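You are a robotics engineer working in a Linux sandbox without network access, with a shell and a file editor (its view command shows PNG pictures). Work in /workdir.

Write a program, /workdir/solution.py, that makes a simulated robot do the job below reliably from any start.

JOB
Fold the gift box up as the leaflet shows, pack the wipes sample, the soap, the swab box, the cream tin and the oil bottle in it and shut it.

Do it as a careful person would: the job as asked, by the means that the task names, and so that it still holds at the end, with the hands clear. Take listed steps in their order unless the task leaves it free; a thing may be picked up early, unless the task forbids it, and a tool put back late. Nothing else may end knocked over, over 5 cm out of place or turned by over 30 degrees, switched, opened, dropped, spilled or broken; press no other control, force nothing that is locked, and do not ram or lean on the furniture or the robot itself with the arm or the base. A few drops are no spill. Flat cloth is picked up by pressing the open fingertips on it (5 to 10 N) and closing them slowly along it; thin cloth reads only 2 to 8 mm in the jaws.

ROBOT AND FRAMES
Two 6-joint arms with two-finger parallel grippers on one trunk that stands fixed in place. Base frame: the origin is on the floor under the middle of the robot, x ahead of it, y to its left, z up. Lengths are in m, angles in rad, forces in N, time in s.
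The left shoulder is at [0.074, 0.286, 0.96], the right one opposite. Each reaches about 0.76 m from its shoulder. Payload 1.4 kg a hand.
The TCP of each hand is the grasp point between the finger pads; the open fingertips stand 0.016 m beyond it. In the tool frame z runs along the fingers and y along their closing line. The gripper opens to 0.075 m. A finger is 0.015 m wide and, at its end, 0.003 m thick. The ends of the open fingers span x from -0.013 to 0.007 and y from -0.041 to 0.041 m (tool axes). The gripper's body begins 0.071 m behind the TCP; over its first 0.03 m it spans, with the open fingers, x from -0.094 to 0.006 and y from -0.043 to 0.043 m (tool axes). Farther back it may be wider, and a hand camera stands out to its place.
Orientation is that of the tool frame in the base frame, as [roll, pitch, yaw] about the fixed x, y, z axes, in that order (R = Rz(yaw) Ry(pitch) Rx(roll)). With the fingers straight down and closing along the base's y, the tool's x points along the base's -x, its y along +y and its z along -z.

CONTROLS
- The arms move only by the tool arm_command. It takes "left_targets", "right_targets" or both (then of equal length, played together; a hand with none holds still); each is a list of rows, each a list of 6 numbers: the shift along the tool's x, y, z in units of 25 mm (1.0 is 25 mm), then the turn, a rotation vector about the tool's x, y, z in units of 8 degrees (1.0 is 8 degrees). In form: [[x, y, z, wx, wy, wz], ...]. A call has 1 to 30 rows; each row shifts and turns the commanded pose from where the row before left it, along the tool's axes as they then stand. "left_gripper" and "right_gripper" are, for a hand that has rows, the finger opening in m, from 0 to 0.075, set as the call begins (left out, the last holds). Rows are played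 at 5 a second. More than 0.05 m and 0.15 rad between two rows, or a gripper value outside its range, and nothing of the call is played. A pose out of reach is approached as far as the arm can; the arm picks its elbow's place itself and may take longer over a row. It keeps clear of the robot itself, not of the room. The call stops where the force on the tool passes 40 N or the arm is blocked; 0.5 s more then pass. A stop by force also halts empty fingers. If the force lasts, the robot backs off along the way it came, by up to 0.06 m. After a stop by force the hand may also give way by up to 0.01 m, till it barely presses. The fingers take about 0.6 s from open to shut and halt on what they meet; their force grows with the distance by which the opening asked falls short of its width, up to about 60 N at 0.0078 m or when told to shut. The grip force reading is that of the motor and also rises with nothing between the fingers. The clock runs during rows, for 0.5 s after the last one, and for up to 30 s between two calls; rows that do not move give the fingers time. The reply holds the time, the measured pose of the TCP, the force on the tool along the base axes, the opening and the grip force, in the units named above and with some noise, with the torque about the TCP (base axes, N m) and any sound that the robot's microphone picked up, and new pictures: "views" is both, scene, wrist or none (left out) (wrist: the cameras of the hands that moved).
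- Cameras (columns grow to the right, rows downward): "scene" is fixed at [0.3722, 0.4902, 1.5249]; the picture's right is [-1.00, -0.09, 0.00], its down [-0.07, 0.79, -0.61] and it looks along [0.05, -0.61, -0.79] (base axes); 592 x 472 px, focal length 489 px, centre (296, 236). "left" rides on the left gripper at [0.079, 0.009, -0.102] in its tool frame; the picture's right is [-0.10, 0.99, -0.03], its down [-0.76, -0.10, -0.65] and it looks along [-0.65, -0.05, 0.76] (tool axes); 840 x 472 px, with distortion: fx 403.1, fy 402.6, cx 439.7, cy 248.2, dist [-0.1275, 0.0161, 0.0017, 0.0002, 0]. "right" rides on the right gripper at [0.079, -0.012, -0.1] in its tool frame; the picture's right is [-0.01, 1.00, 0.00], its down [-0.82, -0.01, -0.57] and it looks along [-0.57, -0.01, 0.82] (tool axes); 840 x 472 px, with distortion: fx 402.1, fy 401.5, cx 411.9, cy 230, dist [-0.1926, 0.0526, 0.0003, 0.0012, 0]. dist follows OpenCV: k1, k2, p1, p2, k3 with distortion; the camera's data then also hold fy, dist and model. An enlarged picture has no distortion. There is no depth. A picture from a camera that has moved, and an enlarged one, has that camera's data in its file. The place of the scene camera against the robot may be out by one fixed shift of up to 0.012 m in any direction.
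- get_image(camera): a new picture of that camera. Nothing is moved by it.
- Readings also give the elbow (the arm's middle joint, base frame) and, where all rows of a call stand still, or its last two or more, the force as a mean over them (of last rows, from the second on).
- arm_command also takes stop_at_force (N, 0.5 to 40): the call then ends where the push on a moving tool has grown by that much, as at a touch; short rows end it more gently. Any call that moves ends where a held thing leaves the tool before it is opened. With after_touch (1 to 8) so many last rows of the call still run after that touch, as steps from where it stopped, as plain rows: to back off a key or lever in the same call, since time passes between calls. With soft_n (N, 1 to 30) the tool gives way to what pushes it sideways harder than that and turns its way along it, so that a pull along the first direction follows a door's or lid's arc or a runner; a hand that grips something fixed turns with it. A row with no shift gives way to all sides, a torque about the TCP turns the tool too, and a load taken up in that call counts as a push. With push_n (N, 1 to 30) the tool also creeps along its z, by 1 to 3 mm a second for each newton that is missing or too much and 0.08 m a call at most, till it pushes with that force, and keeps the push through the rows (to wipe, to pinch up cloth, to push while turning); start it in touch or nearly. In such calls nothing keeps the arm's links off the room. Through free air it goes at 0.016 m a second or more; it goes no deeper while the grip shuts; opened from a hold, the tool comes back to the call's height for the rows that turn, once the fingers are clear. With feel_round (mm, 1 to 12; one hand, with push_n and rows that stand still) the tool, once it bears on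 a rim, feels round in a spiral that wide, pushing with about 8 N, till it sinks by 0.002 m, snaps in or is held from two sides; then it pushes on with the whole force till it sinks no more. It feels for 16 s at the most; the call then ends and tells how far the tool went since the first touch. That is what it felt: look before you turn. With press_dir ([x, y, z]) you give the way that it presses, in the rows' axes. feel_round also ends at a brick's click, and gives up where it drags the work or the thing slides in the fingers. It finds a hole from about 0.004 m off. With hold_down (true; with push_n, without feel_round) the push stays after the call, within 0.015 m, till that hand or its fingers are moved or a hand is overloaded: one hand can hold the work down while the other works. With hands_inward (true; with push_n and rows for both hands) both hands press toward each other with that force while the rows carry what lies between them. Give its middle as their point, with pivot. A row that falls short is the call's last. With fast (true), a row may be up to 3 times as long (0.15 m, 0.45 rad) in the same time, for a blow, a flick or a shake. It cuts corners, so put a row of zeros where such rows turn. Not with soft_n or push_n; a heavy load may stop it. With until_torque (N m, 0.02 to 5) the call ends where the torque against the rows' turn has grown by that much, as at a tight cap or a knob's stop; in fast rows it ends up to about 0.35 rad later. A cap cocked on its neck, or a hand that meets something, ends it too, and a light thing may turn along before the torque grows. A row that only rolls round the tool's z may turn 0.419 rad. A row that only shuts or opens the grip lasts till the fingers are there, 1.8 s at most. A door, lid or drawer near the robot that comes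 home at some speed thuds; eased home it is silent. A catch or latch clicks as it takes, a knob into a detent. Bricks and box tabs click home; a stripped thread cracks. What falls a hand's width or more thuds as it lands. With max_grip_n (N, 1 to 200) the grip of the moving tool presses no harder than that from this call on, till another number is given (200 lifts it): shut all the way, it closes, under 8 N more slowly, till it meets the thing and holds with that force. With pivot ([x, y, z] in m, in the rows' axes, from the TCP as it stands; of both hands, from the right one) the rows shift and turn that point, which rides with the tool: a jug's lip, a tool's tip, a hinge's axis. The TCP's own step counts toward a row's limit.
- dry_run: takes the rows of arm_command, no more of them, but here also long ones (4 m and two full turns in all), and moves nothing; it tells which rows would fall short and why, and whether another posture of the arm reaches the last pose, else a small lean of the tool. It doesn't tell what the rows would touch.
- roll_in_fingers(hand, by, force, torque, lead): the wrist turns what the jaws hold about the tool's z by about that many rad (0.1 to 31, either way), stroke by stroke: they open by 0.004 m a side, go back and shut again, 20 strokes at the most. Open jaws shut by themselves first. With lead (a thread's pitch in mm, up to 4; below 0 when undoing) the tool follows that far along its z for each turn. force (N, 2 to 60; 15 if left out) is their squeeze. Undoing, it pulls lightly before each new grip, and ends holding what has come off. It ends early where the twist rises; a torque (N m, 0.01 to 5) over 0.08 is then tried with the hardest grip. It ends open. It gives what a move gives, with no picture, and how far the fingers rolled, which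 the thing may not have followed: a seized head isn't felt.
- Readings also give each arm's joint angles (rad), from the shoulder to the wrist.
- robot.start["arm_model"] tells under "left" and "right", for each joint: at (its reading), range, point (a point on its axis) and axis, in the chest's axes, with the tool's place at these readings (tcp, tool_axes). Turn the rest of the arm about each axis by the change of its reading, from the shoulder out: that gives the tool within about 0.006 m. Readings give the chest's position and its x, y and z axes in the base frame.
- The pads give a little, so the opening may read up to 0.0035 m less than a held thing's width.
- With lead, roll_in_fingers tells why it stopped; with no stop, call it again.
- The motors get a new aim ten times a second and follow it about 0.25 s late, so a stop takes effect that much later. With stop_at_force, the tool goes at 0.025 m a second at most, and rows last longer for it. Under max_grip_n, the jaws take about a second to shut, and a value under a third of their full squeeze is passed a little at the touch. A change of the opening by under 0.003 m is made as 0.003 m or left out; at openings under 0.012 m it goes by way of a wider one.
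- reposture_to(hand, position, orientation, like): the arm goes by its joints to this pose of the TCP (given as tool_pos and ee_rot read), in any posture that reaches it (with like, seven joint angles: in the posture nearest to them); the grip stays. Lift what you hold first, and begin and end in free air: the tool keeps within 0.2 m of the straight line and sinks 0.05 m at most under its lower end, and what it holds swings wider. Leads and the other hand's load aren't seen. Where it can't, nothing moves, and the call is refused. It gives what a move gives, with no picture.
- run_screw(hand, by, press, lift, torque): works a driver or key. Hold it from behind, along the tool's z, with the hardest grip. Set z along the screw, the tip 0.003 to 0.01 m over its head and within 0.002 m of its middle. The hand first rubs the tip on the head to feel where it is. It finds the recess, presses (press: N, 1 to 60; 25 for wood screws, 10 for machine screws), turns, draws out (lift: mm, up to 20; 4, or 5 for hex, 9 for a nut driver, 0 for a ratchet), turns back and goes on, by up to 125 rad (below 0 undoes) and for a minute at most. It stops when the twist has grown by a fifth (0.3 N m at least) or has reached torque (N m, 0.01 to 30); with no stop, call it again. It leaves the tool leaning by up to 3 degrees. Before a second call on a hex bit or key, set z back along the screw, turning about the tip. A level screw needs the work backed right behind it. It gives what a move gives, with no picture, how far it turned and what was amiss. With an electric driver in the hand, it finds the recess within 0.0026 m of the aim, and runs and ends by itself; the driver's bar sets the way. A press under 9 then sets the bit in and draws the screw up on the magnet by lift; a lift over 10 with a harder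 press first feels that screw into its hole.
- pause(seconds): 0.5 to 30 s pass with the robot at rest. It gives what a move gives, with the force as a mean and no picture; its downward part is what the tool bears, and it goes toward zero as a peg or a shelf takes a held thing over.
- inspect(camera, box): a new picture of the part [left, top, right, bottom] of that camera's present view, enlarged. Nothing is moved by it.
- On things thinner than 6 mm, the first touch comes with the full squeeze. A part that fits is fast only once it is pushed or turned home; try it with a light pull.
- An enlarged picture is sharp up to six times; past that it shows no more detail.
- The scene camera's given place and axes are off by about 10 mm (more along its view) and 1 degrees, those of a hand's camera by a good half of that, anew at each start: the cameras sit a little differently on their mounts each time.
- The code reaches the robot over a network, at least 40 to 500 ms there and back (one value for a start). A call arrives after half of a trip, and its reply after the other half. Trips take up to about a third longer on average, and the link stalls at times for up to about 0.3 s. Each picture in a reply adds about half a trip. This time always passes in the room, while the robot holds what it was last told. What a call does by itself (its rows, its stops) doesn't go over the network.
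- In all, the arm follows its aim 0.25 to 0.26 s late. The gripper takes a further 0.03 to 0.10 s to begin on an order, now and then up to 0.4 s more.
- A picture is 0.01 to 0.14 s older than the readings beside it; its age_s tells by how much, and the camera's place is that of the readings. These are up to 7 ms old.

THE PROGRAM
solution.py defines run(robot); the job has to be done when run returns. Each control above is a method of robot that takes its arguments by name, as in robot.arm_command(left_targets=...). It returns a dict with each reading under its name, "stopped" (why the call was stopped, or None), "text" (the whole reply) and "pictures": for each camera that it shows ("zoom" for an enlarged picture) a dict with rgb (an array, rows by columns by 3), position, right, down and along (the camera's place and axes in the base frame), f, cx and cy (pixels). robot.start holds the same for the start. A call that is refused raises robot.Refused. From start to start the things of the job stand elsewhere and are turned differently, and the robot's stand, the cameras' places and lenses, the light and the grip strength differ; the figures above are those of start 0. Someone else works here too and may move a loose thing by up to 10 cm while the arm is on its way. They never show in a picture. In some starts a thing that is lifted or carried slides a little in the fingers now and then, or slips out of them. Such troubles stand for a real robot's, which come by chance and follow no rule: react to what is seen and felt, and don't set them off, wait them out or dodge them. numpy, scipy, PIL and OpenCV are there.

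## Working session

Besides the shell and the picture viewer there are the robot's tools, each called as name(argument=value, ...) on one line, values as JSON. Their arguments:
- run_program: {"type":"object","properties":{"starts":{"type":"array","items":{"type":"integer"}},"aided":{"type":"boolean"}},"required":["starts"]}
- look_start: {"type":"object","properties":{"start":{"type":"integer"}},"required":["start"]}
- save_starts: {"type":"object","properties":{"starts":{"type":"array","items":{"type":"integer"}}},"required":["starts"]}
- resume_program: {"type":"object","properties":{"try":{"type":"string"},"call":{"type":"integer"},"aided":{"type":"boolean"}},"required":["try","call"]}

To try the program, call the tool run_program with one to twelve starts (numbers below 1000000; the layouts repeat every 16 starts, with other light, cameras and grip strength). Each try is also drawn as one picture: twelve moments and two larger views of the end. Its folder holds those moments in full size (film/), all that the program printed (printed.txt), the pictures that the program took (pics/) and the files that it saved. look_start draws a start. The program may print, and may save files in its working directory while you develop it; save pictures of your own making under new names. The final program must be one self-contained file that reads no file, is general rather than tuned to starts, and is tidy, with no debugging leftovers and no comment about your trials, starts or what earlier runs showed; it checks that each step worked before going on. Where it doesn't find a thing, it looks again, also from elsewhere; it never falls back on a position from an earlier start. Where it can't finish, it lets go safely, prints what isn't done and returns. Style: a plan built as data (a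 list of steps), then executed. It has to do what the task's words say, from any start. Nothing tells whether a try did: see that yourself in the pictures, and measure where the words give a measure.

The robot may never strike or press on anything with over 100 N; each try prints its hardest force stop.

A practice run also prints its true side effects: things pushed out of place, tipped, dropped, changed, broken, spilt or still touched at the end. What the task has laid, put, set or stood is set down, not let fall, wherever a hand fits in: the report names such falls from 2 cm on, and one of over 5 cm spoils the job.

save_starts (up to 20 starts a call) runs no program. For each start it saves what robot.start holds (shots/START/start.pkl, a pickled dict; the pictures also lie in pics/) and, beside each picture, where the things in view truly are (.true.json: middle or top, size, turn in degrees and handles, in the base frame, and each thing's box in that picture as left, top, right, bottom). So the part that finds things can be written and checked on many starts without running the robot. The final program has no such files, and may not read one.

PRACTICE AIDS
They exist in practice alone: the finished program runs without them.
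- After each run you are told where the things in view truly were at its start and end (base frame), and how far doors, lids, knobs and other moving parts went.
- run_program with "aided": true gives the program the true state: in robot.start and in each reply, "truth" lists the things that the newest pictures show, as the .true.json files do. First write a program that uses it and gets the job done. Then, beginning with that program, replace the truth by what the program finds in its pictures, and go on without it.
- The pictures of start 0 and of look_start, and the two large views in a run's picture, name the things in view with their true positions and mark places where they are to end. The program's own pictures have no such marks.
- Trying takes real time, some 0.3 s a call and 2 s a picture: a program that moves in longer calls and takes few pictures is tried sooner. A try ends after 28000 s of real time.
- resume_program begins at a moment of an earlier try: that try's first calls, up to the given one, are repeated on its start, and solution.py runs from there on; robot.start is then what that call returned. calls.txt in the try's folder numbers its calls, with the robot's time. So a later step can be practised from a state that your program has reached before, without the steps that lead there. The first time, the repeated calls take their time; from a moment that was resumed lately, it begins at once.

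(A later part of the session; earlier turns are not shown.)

```bash
cd /workdir && ls && wc -l src/*.py dev/sol.py
```

```text
dev
old
pics
runs
shots
solution.py
src
start0
   124 src/a_geom.py
   203 src/b_arm.py
   123 src/c_box.py
   167 src/d_view.py
   204 src/e_room.py
   197 src/ef_track.py
    80 src/eg_gifts.py
   422 src/f_ops.py
   190 src/g_job.py
   212 src/gg_watch.py
   348 src/h_plan.py
   156 src/i_steps.py
  2448 dev/sol.py
  4874 total
```

```bash
cd /workdir && dev/build; sed -n 1,620p dev/sol.py
```

```text
"""Folds the gift box, packs the five gifts into it and shuts it.

Lengths are in mm, angles in degrees, forces in N and moments in N mm. Poses are 4 x 4 matrices;
most functions also take stacks of them.
"""
import re
from contextlib import suppress
from dataclasses import dataclass, replace
from functools import partial
from itertools import product, takewhile

import cv2
import numpy as np
from scipy.optimize import least_squares
from scipy.sparse import csr_matrix
from scipy.sparse.csgraph import dijkstra
from scipy.spatial.transform import Rotation

HANDS = ('left', 'right')
SPINS, ALL_SPINS = (0, 180), (0, 90, 180, 270)
OTHER = {'left': 'right', 'right': 'left'}


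class Mishap(Exception):
    """A step went wrong, and may be tried again."""


class OutOfReach(Mishap):
    """An arm could not follow its path."""


class NoRoom(Mishap):
    """No place of the box allows a step."""


class Lost(Exception):
    """The job cannot go on."""


# A fit fails with one of the latter two where a picture shows nothing of use.
TROUBLES = Mishap, ValueError, cv2.error


# ---------------------------------------------------------------- poses

def at(x=0., y=0., z=0.):
    pose = np.tile(np.eye(4), np.broadcast(x, y, z).shape + (1, 1))
    pose[..., 0, 3], pose[..., 1, 3], pose[..., 2, 3] = x, y, z
    return pose


def cos(angle):
    return np.cos(np.radians(angle))


def sin(angle):
    return np.sin(np.radians(angle))


def atan2(y, x):
    return np.degrees(np.arctan2(y, x))


def wrap(angle):
    return (angle + 180) % 360 - 180


def turn(axis, angle):
    i, j = (axis + 1) % 3, (axis + 2) % 3
    pose = np.tile(np.eye(4), np.shape(angle) + (1, 1))
    pose[..., i, i] = pose[..., j, j] = cos(angle)
    pose[..., j, i] = sin(angle)
    pose[..., i, j] = -pose[..., j, i]
    return pose


def rx(angle):
    return turn(0, angle)


def ry(angle):
    return turn(1, angle)


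def rz(angle):
    return turn(2, angle)


def inv(pose):
    return np.linalg.inv(pose)


def norm(vectors):
    return np.linalg.norm(vectors, axis=-1)


def carry(pose, points):
    """The points (n x 3) as the pose places them."""
    return np.asarray(points, float) @ np.swapaxes(pose[..., :3, :3], -1, -2) + pose[..., None, :3, 3]


def from_vector(vector):
    """The pose given by a shift and a rotation vector."""
    pose = at(*vector[:3])
    pose[:3, :3] = cv2.Rodrigues(np.radians(vector[3:]))[0]
    return pose


def to_vector(pose):
    return np.concatenate([pose[..., :3, 3], Rotation.from_matrix(pose[..., :3, :3]).as_rotvec(degrees=True)], -1)


def place_of(pose):
    """The x, y and yaw of a pose on the table."""
    return np.r_[pose[:2, 3], atan2(pose[1, 0], pose[0, 0])]


def blend(start, end, share):
    return start @ from_vector(to_vector(inv(start) @ end) * share)


def in_batches(function, stack):
    """The function's values for a tall stack, worked out in little memory."""
    return np.concatenate([function(stack[first:first + 500]) for first in range(0, len(stack), 500)] + [[]])


# ---------------------------------------------------------------- arms
# The hand's frame has its origin between the fingertips, z up the fingers, x along their closing
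# line and y toward the camera.

TOOL_TO_HAND = at(z=16) @ rx(180) @ rz(-90)
WRIST_TO_HAND = at(166.3, 0, -44) @ ry(90) @ TOOL_TO_HAND
LINKS = [(at(), 2), (at(20), 1), (at(z=264), 1), (at(245, 0, 60), 1), (at(74), 2), (at(), 0)]
SHOULDER = {'left': at(60, 300, 960), 'right': at(60, -300, 960)}
JOINT_RANGE = np.array([[-148, -88, -68, -88, -88, -118], [148, 118, 85, 88, 88, 118]])
JOINT_STIFFNESS = np.radians([70e3, 70e3, 65e3, 12e3, 10.5e3, 10e3])
HAND_BALLS = np.array([[-36, -3, 7], [36, -3, 7], [-44, -6, 60], [44, -6, 60], [-22, -61, 80], [22, -61, 80],
                       [0, 0, 6], [0, -20, 41], [0, -44, 81], [0, -44, 116], [0, -44, 156], [0, 87, 127], [0, 40, 124]])
WRIST_BALLS = np.array([[74, 0, 0], [100, 0, -45], [70, 0, 50], [45, 0, 5]])
BALL_RADII = np.array([14, 14, 24, 24, 52, 52] + [14, 27, 50, 47, 35, 21, 15] + [40, 30, 48, 54] + [55, 49, 44, 44] + [45, 45, 45, 55])
OF_HAND, OF_FOREARM, OF_UPPER_ARM, BUT_FINGERS = slice(0, 16), slice(15, 21), slice(21, 25), slice(6, 25)
TRUNK = np.array([156, 440, 852])


def arm_frames(hand, joints):
    """The frame after each joint, then that of the hand."""
    frames = [SHOULDER[hand]]
    for i, (link, axis) in enumerate(LINKS):
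        frames.append(frames[-1] @ link @ turn(axis, joints[..., i]))
    return frames[1:] + [frames[-1] @ WRIST_TO_HAND]


def hand_pose(hand, joints):
    return arm_frames(hand, joints)[-1]


def joints_for(hand, pose):
    """Inverse kinematics. For a pose out of reach the elbow is given past its stretched angle."""
    wrist = inv(SHOULDER[hand]) @ pose @ inv(WRIST_TO_HAND)
    swing = atan2(wrist[..., 1, 3], wrist[..., 0, 3])
    wrist = rz(-swing) @ wrist
    pitch = wrap(atan2(-wrist[..., 2, 0], wrist[..., 0, 0]) - 90) + 90
    yaw = np.degrees(np.arcsin(np.clip(wrist[..., 1, 0], -1, 1)))
    roll = atan2(-wrist[..., 1, 2], wrist[..., 1, 1])
    out, up = wrist[..., 0, 3] - 20 - 74 * cos(pitch), wrist[..., 2, 3] + 74 * sin(pitch)
    forearm = np.hypot(245, 60)
    stretch = (out ** 2 + up ** 2 - 264 ** 2 - forearm ** 2) / (2 * 264 * forearm)
    bend = np.degrees(np.arccos(np.clip(stretch, -1, 1))) - 100 * np.maximum(stretch - 1, 0)
    shoulder = atan2(out, up) - atan2(forearm * sin(bend), 264 + forearm * cos(bend))
    elbow = bend - atan2(245, 60)
    return np.stack([swing, shoulder, elbow, pitch - shoulder - elbow, yaw, roll], -1)


def joint_room(joints):
    """Degrees left to the nearest joint stop, or to a nearly stretched elbow."""
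    to_stop = np.minimum(joints - JOINT_RANGE[0], JOINT_RANGE[1] - joints).min(-1)
    return np.minimum(to_stop, (joints[..., 2] + 62) / 2)


def strained(hand, joints, force, moment):
    """The aims at which the soft joints, standing at these angles, exert this load at the fingertips."""
    frames = arm_frames(hand, joints)
    torques = [(frame[..., :3, axis] * (moment + np.cross(frames[-1][..., :3, 3] - frame[..., :3, 3], force))).sum(-1)
               for frame, (_, axis) in zip(frames, LINKS)]
    return joints + np.stack(torques, -1) / JOINT_STIFFNESS


def arm_balls(hand, joints):
    """Middles of the balls that enclose the hand, the forearm and the upper arm."""
    frames = arm_frames(hand, joints)
    forearm = carry(frames[2], [[245 * share, 0, 60 * min(1, 4 * share)] for share in (1, .75, .5, .25)])
    upper_arm = carry(frames[1], [[0, 0, z] for z in (264, 176, 88, 0)])
    return np.concatenate([carry(frames[-1], HAND_BALLS), carry(frames[3], WRIST_BALLS), forearm, upper_arm], -2)


def arms_apart(balls, others, own=BUT_FINGERS, theirs=BUT_FINGERS):
    gaps = norm(balls[..., own, None, :] - others[..., None, theirs, :]) - BALL_RADII[own, None] - BALL_RADII[theirs]
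    return gaps.min((-1, -2))


def trunk_room(balls):
    """The least gap between the hand and the trunk, the mast behind the shoulders or its own arm."""
    hand = balls[..., OF_HAND, :]
    beyond = np.stack([hand[..., 0], np.abs(hand[..., 1]), hand[..., 2]], -1) - TRUNK
    to_trunk = norm(np.maximum(beyond, 0)) + np.minimum(beyond.max(-1), 0)
    gaps = np.minimum(to_trunk, hand[..., 0] - 10) - BALL_RADII[OF_HAND]
    return np.minimum(gaps.min(-1), arms_apart(balls, balls, OF_HAND, OF_UPPER_ARM))


class Arm:
    """Tells how an arm truly stands for a reading, and what to command for a true pose."""

    ERROR_SPREAD = np.array([1, 1, 1, 3, 3, 1] + [6, 6, 6, .4, .4, .4] + [5, 5, 5, .7, .7, .7])

    def __init__(self, hand):
        self.hand = hand
        self.errors = np.zeros(18)

    def mount(self):
        return SHOULDER[self.hand] @ from_vector(self.errors[6:12]) @ inv(SHOULDER[self.hand])

    def true_pose(self, read):
        return self.mount() @ hand_pose(self.hand, joints_for(self.hand, read) + self.errors[:6])

    def true_camera(self, read, camera):
        return self.true_pose(read) @ inv(read) @ camera @ from_vector(self.errors[12:])

    def joints(self, pose):
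        return joints_for(self.hand, inv(self.mount()) @ pose) - self.errors[:6]

    def command(self, pose, force, moment):
        """The pose to command so that the soft arm comes to this pose, exerting this load."""
        joints = strained(self.hand, self.joints(pose), force, moment)
        return hand_pose(self.hand, np.clip(joints, *(JOINT_RANGE * .995)))


def read_pose(reply, hand):
    tool = at(*np.multiply(reply[hand + '_tool_pos'], 1000))
    tool[:3, :3] = Rotation.from_euler('xyz', reply[hand + '_ee_rot']).as_matrix()
    return tool @ TOOL_TO_HAND


def grip_of(hand, opening, squeeze=200):
    return {} if opening is None else {hand + '_gripper': min(opening, 75) / 1000, 'max_grip_n': squeeze}


class Driver:
    """Sends paths to the robot and keeps track of what it was last told."""

    def __init__(self, robot):
        self.robot = robot
        self.reply = robot.start
        self.commanded = {hand: self.read(hand) for hand in HANDS}
        self.clicks = self.stops_in_a_row = 0

    def read(self, hand):
        return read_pose(self.reply, hand)

    def opening(self, hand):
        return self.reply[hand + '_opening'] * 1000

    def joints(self, hand):
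        return joints_for(hand, self.commanded[hand])

    def rows_through(self, hand, poses, stride=40, swing=8):
        """The path through the poses, cut into rows of at most that shift and turn."""
        rows, last = [], self.commanded[hand]
        for pose in poses:
            step = to_vector(inv(last) @ pose)
            count = int(max(norm(step[:3]) / stride, norm(step[3:]) / swing)) + 1
            rows += [blend(last, pose, (i + 1) / count) for i in range(count)]
            last = pose
        return rows

    def send(self, paths, grip):
        """Plays the rows in one call, and tells why it was stopped, if it was."""
        targets = {}
        for hand, rows in paths.items():
            tools = np.array([self.commanded[hand], *rows]) @ inv(TOOL_TO_HAND)
            targets[hand + '_targets'] = (to_vector(inv(tools[:-1]) @ tools[1:]) / [25, 25, 25, 8, 8, 8]).tolist()
        try:
            self.reply = self.robot.arm_command(**targets, **grip)
        except self.robot.Refused as refusal:
            raise Mishap(f'a move was refused ({refusal})') from None
        self.clicks += str(self.reply.get('heard')).count('click')
        self.commanded.update({hand: rows[-1] for hand, rows in paths.items()})
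        if any('out of reach' in key for key in self.reply):
            self.stay(paths)
            raise OutOfReach('a pose is out of reach')
        return self.reply['stopped'] or 'an arm has gone slack' * any(map(self.slack, HANDS))

    def play(self, paths, wait=0, loosely=False, snaps=False, **grip):
        """Plays the rows of one hand or of both, and waits at the last.

        After a stop that is allowed, both hands take up their loads again; one whose hold keeps slipping stays where it is.
        """
        count = max(map(len, paths.values()))
        paths = {hand: [rows[i * len(rows) // count] for i in range(count)] + rows[-1:] * round(5 * wait) for hand, rows in paths.items()}
        stop = self.send({hand: rows[:30] for hand, rows in paths.items()}, grip)
        self.stops_in_a_row = self.stops_in_a_row + 1 if stop else 0
        if stop:
            rest = {hand: [self.commanded[hand]] for hand in HANDS}
            self.stay(HANDS)
            slip = re.search(r'row (\d+).*left the tool', stop)
            if not (snaps or slip and loosely) or self.stops_in_a_row > 10:
                raise Mishap(f'a move ended early ({stop})')
            for hand, rows in paths.items():
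                stays = snaps or self.stops_in_a_row > 3 and hand + ' hand' in stop
                rest[hand] = [self.commanded[hand]] if stays else rows[max(int(slip[1]), 1) - 1:]
            self.play({hand: self.rows_through(hand, rows, 20) for hand, rows in rest.items()}, loosely=True, **grip)
        elif count + round(5 * wait) > 30:
            self.play({hand: rows[30:] for hand, rows in paths.items()}, 0, loosely, snaps)

    def stay(self, hands):
        self.commanded.update({hand: self.read(hand) for hand in hands})
        for hand in hands:
            self.anchor(hand)

    def anchor(self, hand):
        """Sends the commanded pose in full: rows are only steps from it, and any stop shifts it by an untold amount."""
        tool = self.commanded[hand] @ inv(TOOL_TO_HAND)
        with suppress(self.robot.Refused):
            self.reply = {**self.reply, **self.robot.reposture_to(
                hand=hand, position=(tool[:3, 3] / 1000).tolist(), like=self.reply[hand + '_joint angles'],
                orientation=Rotation.from_matrix(tool[:3, :3]).as_euler('xyz').tolist())}

    def slack(self, hand):
        """Whether the hand is farther from its commanded pose than its load explains, as after a stop between calls."""
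        return norm((self.commanded[hand] - self.read(hand))[:3, 3]) > 50 + 9 * norm(np.array(self.reply[hand + '_ft_force']))


# ---------------------------------------------------------------- the box
# The box's frame lies on the table under the middle of its floor, with x to the box's right and y
# toward the lid. A panel's outline is given as it lies in the flat blank.

HALF_BOARD = 1.5


@dataclass
class Panel:
    parent: str
    hinge: tuple
    heading: float
    outline: np.ndarray


def mirrored(half):
    return np.array(half + [(-x, y) for x, y in reversed(half)], float)


def make_panels():
    panels = {
        'floor': Panel(None, (0, 0), 0, mirrored([(121.5, -64), (121.5, 64)])),
        'front wall': Panel('floor', (0, -64), -90, mirrored([(123, -109.1), (123, -64)])),
        'wall top': Panel('front wall', (0, -109.1), -90, mirrored([(118.5, -115.9), (118.8, -109.1)])),
        'inner wall': Panel('wall top', (0, -115.9), -90, mirrored([(115.9, -157.6), (118.5, -115.9)])),
        'back wall': Panel('floor', (0, 64), 90, mirrored([(121.6, 64), (121.6, 109.2)])),
        'lid': Panel('back wall', (0, 109.2), 90, mirrored([(117.8, 109.2), (117.8, 227.2)])),
        'flap': Panel('lid', (0, 227.2), 90, mirrored([(112.4, 227.2), (100.7, 263.2)])),
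    }
    for side, sign in (('left', -1), ('right', 1)):
        for name, parent, (x, y), heading, outline in (
                ('side', 'floor', (121.5, 0), 90 - 90 * sign,
                 [(121.5, -60.7), (166.6, -60.7), (166.6, 60.7), (121.5, 60.7)]),
                ('front ear', side + ' side', (144.8, -60.7), -90,
                 [(124.9, -60.7), (124.9, -118.3), (154.7, -118.3), (164.7, -98.3), (164.7, -60.7)]),
                ('back ear', side + ' side', (144.8, 60.7), 90,
                 [(124.9, 60.7), (164.8, 60.7), (164.8, 92.4), (155.2, 112.3), (124.9, 112.3)]),
                ('wing', 'lid', (117, 181), 90 - 90 * sign,
                 [(117.8, 114.9), (124.9, 116.5), (132.1, 121.4), (142.7, 133.7), (154.1, 156), (154.1, 205.8),
                  (117.8, 220.2)])):
            panels[f'{side} {name}'] = Panel(parent, (sign * x, y), heading, (np.array(outline) * [sign, 1])[::sign])
    return panels


PANELS = make_panels()
FLAT = {name: 0. for name in PANELS if name != 'floor'}
BLANK = mirrored([
    (49.5, -157.6), (51.4, -160.4), (82.8, -160.4), (84.4, -157.6), (115.9, -157.6), (118.5, -118.3), (154.7, -118.3),
    (164.7, -98.3), (164.7, -60.7), (166.6, -60.7), (166.6, 60.7), (164.8, 60.7), (164.8, 92.4), (155.2, 112.3),
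    (118, 112.3), (117.8, 114.9), (124.9, 116.5), (132.1, 121.4), (142.7, 133.7), (154.1, 156), (154.1, 205.8),
    (117.8, 220.2), (117.8, 227.2), (112.4, 227.2), (100.7, 263.2)])
FLAT_CREASE = {name: at(*panel.hinge) @ rz(panel.heading) for name, panel in PANELS.items()}
FROM_CREASE = {name: inv(pose) for name, pose in FLAT_CREASE.items()}


def panel_frames(angles):
    """For each panel, the pose that takes its flat outline to the middle of the folded board."""
    frames = {'floor': at(z=HALF_BOARD)}
    for name in FLAT:
        frames[name] = frames[PANELS[name].parent] @ FLAT_CREASE[name] @ ry(-angles[name]) @ FROM_CREASE[name]
    return frames


def crease(name, angles=FLAT):
    """The frame on the middle of a panel's crease: x out along its parent, z to the inside.

    The panel folds by ry(-angle), and a hand leans outward by ry(lean).
    """
    return panel_frames(angles)[PANELS[name].parent] @ FLAT_CREASE[name]


def along_edges(outline, spacing, margin):
    """Points on an outline, and its outward normals there."""
    points, normals = [], []
    for start, end in zip(outline, np.roll(outline, -1, 0)):
        length = norm(end - start)
        if length > 2.5 * margin:
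            dx, dy = (end - start) / length
            for run in np.linspace(margin, length - margin, int(length / spacing) + 2):
                points.append([start[0] + dx * run, start[1] + dy * run, 0])
                normals.append([dy, -dx, 0])
    return np.array(points), np.array(normals)


def bounds(outline):
    """For each edge of a convex outline, the row that gives with (x, y, 1) how far a point lies outside it."""
    edges = np.roll(outline, -1, 0) - outline
    normals = np.c_[edges[:, 1], -edges[:, 0]] / norm(edges)[:, None]
    return np.c_[normals, -(outline * normals).sum(1)]


def spread_over(outline, spacing):
    grid = np.array(list(product(range(-170, 170, spacing), range(-160, 270, spacing), [0])))
    return np.r_[along_edges(outline, spacing, .1)[0], grid[((grid + [0, 0, 1]) @ bounds(outline).T < -4).all(1)]]


PANEL_CORNERS = np.array([[(*panel.outline[min(i, len(panel.outline) - 1)], 0) for i in range(7)] for panel in PANELS.values()])
PANEL_POINTS = {name: spread_over(panel.outline, 14) for name, panel in PANELS.items()}


def box_points(angles, names=PANELS):
    frames = panel_frames(angles)
    return np.concatenate([carry(frames[name], PANEL_POINTS[name]) for name in names])


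def placed_panels(box, angles):
    """The frames of all panels, stacked along the third last axis."""
    return np.stack([box @ frame for frame in panel_frames(angles).values()], -3)


def behind_panels(eye, points, frames):
    """Which of the points the panels, placed by their frames, hide from the eye."""
    corners, normals = carry(frames, PANEL_CORNERS) - eye, frames[:, None, :3, 2]
    heights = (normals * corners[:, :1]).sum(-1, keepdims=True)
    sides = np.cross(np.roll(corners, -1, 1), corners)
    planes = np.float32(np.concatenate([sides, -normals], 1) * np.sign(heights))
    outside = (planes.reshape(-1, 3) @ np.float32(points - eye).T).reshape(*planes.shape[:2], len(points))
    outside[:, -1] += np.abs(heights[:, 0]) + .2
    return outside.max(1).min(0) <= 0


def hangs_on(name, root):
    return name is not None and (name == root or hangs_on(PANELS[name].parent, root))


# ---------------------------------------------------------------- pictures

def sample(image, pixels, outside=np.nan):
    if not pixels.size:
        return np.zeros(pixels.shape[:-1] + image.shape[2:])
    flat = np.nan_to_num(pixels, nan=-9).reshape(-1, pixels.shape[-2], 2).astype(np.float32)
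    values = cv2.remap(image, flat, None, cv2.INTER_LINEAR, borderValue=(outside,) * 3)
    return values.reshape(pixels.shape[:-1] + image.shape[2:])


class View:
    """A picture with its camera. `given` is the pose that came with it, `pose` the corrected one."""

    def __init__(self, picture, hand=None, read=None, opening=75, other_arm=None):
        self.hand, self.read, self.opening, self.other_arm = hand, read, opening, other_arm
        self.rgb = np.asarray(picture['rgb'], np.uint8)
        self.given = at(*np.multiply(picture['position'], 1000))
        axes = np.array([picture['right'], picture['down'], picture['along']]).T
        self.given[:3, :3] = Rotation.from_matrix(axes).as_matrix()
        self.pose = self.given
        self.focal = np.array([picture['f'], picture.get('fy', picture['f'])])
        self.centre = np.array([picture['cx'], picture['cy']]) - .5
        self.distortion = np.array(picture.get('dist', np.zeros(5)), float)

    def project(self, points, pose=None):
        """Pixels of the points; NaN for those that the lens does not cover."""
        pose = self.pose if pose is None else pose
        local = (points - pose[:3, 3]) @ pose[:3, :3]
        depth = np.where(local[..., 2] > norm(local[..., :2]) / 1.7, local[..., 2], np.nan)
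        x, y = local[..., 0] / depth, local[..., 1] / depth
        k1, k2, p1, p2, k3 = self.distortion
        r2 = x * x + y * y
        gain = 1 + r2 * (k1 + r2 * (k2 + r2 * k3))
        bent = [x * gain + 2 * p1 * x * y + p2 * (r2 + 2 * x * x), y * gain + p1 * (r2 + 2 * y * y) + 2 * p2 * x * y]
        return np.stack(bent, -1) * self.focal + self.centre

    def log_colours(self, blur=.8):
        return np.log(cv2.GaussianBlur(self.rgb.astype(np.float32), (0, 0), blur) + 25)

    def pinkness(self):
        return self.log_colours() @ np.float32([1, -2, 1])

    def brightness(self):
        return self.log_colours().mean(2)


# The table is mapped in square cells.
CELL = 5
MAP_CORNER = np.array([-50, -650])
MAP_XY = MAP_CORNER + CELL * np.stack(np.meshgrid(np.arange(200), np.arange(290), indexing='ij'), -1)


def disc(radius):
    return cv2.getStructuringElement(cv2.MORPH_ELLIPSE, (2 * round(radius) + 1,) * 2)


def cells_of(points):
    cells = np.clip(np.rint((points[..., :2] - MAP_CORNER) / CELL).astype(int), 0, np.array(MAP_XY.shape[:2]) - 1)
    return cells[..., 0], cells[..., 1]


def from_above(view, image, height, grid=MAP_XY):
    """The image as it falls on a grid's cells at that height."""
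    return sample(image, view.project(np.dstack([grid, np.full(grid.shape[:2], height)])))


def edges_of(image, faint):
    """For each cell, a complex number: near 1 in size on an edge that is more than faint, at twice the angle of its normal."""
    squares = np.nan_to_num(np.atleast_3d((np.gradient(image, axis=0) + 1j * np.gradient(image, axis=1)) ** 2).sum(2))
    return squares / (np.abs(squares) + faint ** 2)


def best_match(votes, edges, grid, outline, yaws, rim):
    """The x, y and yaw at which an outline follows the edges, with high votes inside and low ones round it, and how well."""
    cell = grid[1, 0, 0] - grid[0, 0, 0]
    half, best = int((norm(outline).max() + rim) / cell) + 2, (np.zeros(3), 0)
    for yaw in yaws:
        corners = np.rint(8 * (outline @ rz(yaw)[:2, :2].T / cell + half)).astype(np.int32)
        inside = cv2.blur(cv2.fillPoly(np.zeros((2 * half + 1,) * 2, np.float32), [corners[:, ::-1]], 1, shift=3), (3, 3))
        around, border = cv2.dilate(inside, disc(rim / cell)) - inside, edges_of(inside, .3)
        border /= np.abs(border).sum()
        match = sum(cv2.filter2D(np.float32(image), -1, np.float32(stencil), borderType=cv2.BORDER_CONSTANT) for image, stencil in (
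            (votes / 4, inside / inside.sum() - around / around.sum()), (edges.real / 2, border.real), (edges.imag / 2, border.imag)))
        if match.max() > best[1]:
            best = np.r_[grid.reshape(-1, 2)[match.argmax()], yaw].astype(float), match.max()
    return best


def camera_on_blank(view, guess, least=30):
    """The camera's pose in the frame of the flat blank and its covariance, or None unless that many points of its outline fit."""
    points, normals = along_edges(BLANK, 5, 2)
    points[:, 2] = 2 * HALF_BOARD
    pink, bright, pose = view.pinkness(), view.brightness(), guess
    for reach in (40, 30, 20, 12, 8, 5, 4):
        pixels = view.project(points, pose)
        way = view.project(points + np.cross([0, 0, 1], normals), pose) - pixels
        out = np.c_[-way[:, 1], way[:, 0]] / norm(way)[:, None]
        steps = np.arange(-reach - 3, reach + 3.1, .25)
        values = sample(pink, pixels[:, None] + out[:, None] * steps[:, None])
        drop = np.nan_to_num(sum(values[:, 12 - k:len(steps) - 12 - k] - values[:, 12 + k:len(steps) - 12 + k]
                                 for k in (3, 6, 9)) / 3)
        edge = pixels + out * steps[12 + drop.argmax(1), None]
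        good = (drop.max(1) > .1) & (sample(bright, edge + out * 12) > sample(bright, edge - out * 4) - .55)
        if good.sum() < 50:
            return None

        def misfit(change):
            found = np.nan_to_num(view.project(points[good], pose @ from_vector(change)) - edge[good])
            return np.r_[(found * out[good]).sum(1), change * .03]

        fit = least_squares(misfit, np.zeros(6), loss='cauchy', f_scale=reach / 6, max_nfev=15)
        pose = pose @ from_vector(fit.x)
    shown = sample(unmasked(view), view.project(points, pose), 0) * ~behind_robot(view, carry(view.pose @ inv(pose), points))
    if np.median(np.abs(fit.fun)) > .7 or shown[good] @ (np.abs(fit.fun[:-6]) < 1.5) < max(.66 * shown.sum(), least):
        return None
    return pose, inv(fit.jac.T @ fit.jac) * 1.5 ** 2


OPEN_TIPS = np.array([[-38.7, 6, 0], [38.7, 6, 0]])


def find_fingertips(views):
    """The pixels of the two open fingertips in these pictures of one hand camera; NaN where unclear."""
    tips = np.full((2, 2), np.nan)
    for i, (u, v) in enumerate(np.rint(np.nan_to_num(views[0].project(OPEN_TIPS, inv(views[0].read) @ views[0].given)))):
        patches = [cv2.getRectSubPix(view.rgb, (120, 110), (u - .5, v + 4.5)).mean(2) for view in views]
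        patch = cv2.GaussianBlur(np.median([patch / patch.mean() for patch in patches], 0), (0, 0), .7)
        level, _ = cv2.threshold(np.uint8(patch / patch.max() * 255), 0, 1, cv2.THRESH_OTSU)
        _, labels = cv2.connectedComponents(np.uint8(patch / patch.max() * 255 <= level))
        if len(views) > 2 and labels[-1].any():
            rows, columns = np.nonzero(labels == np.bincount(labels[-1][labels[-1] > 0]).argmax())
            top = rows < rows.min() + 4
            if rows.min() > 2 and 12 < top.sum() < 50:
                tips[i] = u - 60 + columns[top].mean(), v - 50 + rows.min() - .5
    return tips


def calibrate(arms, sightings, place, height):
    """Fits the arms' errors, the blank's place and the table's height to (view, pose, covariance)s."""
    play = np.diag([.8, .8, .8, .15, .15, .15]) ** 2
    stacks, tips = {}, {}
    for hand in HANDS:
        own = [(view.read, view.given, inv(pose), inv(np.linalg.cholesky(covariance + play)))
               for view, pose, covariance in sightings if view.hand == hand]
        if own:
            stacks[hand] = [np.array(column) for column in zip(*own)]
            views = [view for view, _, _ in sightings if view.hand == hand]
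            tips[hand] = views[0], find_fingertips(views)

    def misfit(values):
        blank = at(*(place[:2] + values[36:38]), height + values[39]) @ rz(place[2] + values[38])
        parts = [values[36:] / 30]
        for hand, errors in zip(HANDS, values[:36].reshape(2, 18)):
            arms[hand].errors = errors * Arm.ERROR_SPREAD
            parts.append(errors)
            if hand in stacks:
                read, given, seen, weight = stacks[hand]
                off = to_vector(seen @ inv(blank) @ arms[hand].true_camera(read, given))
                parts.append((weight @ off[..., None]).ravel())
                view, pixels = tips[hand]
                camera = inv(view.read) @ view.given @ from_vector(arms[hand].errors[12:])
                parts.append(np.nan_to_num(view.project(OPEN_TIPS, camera) - pixels).ravel())
        return np.concatenate(parts)
```

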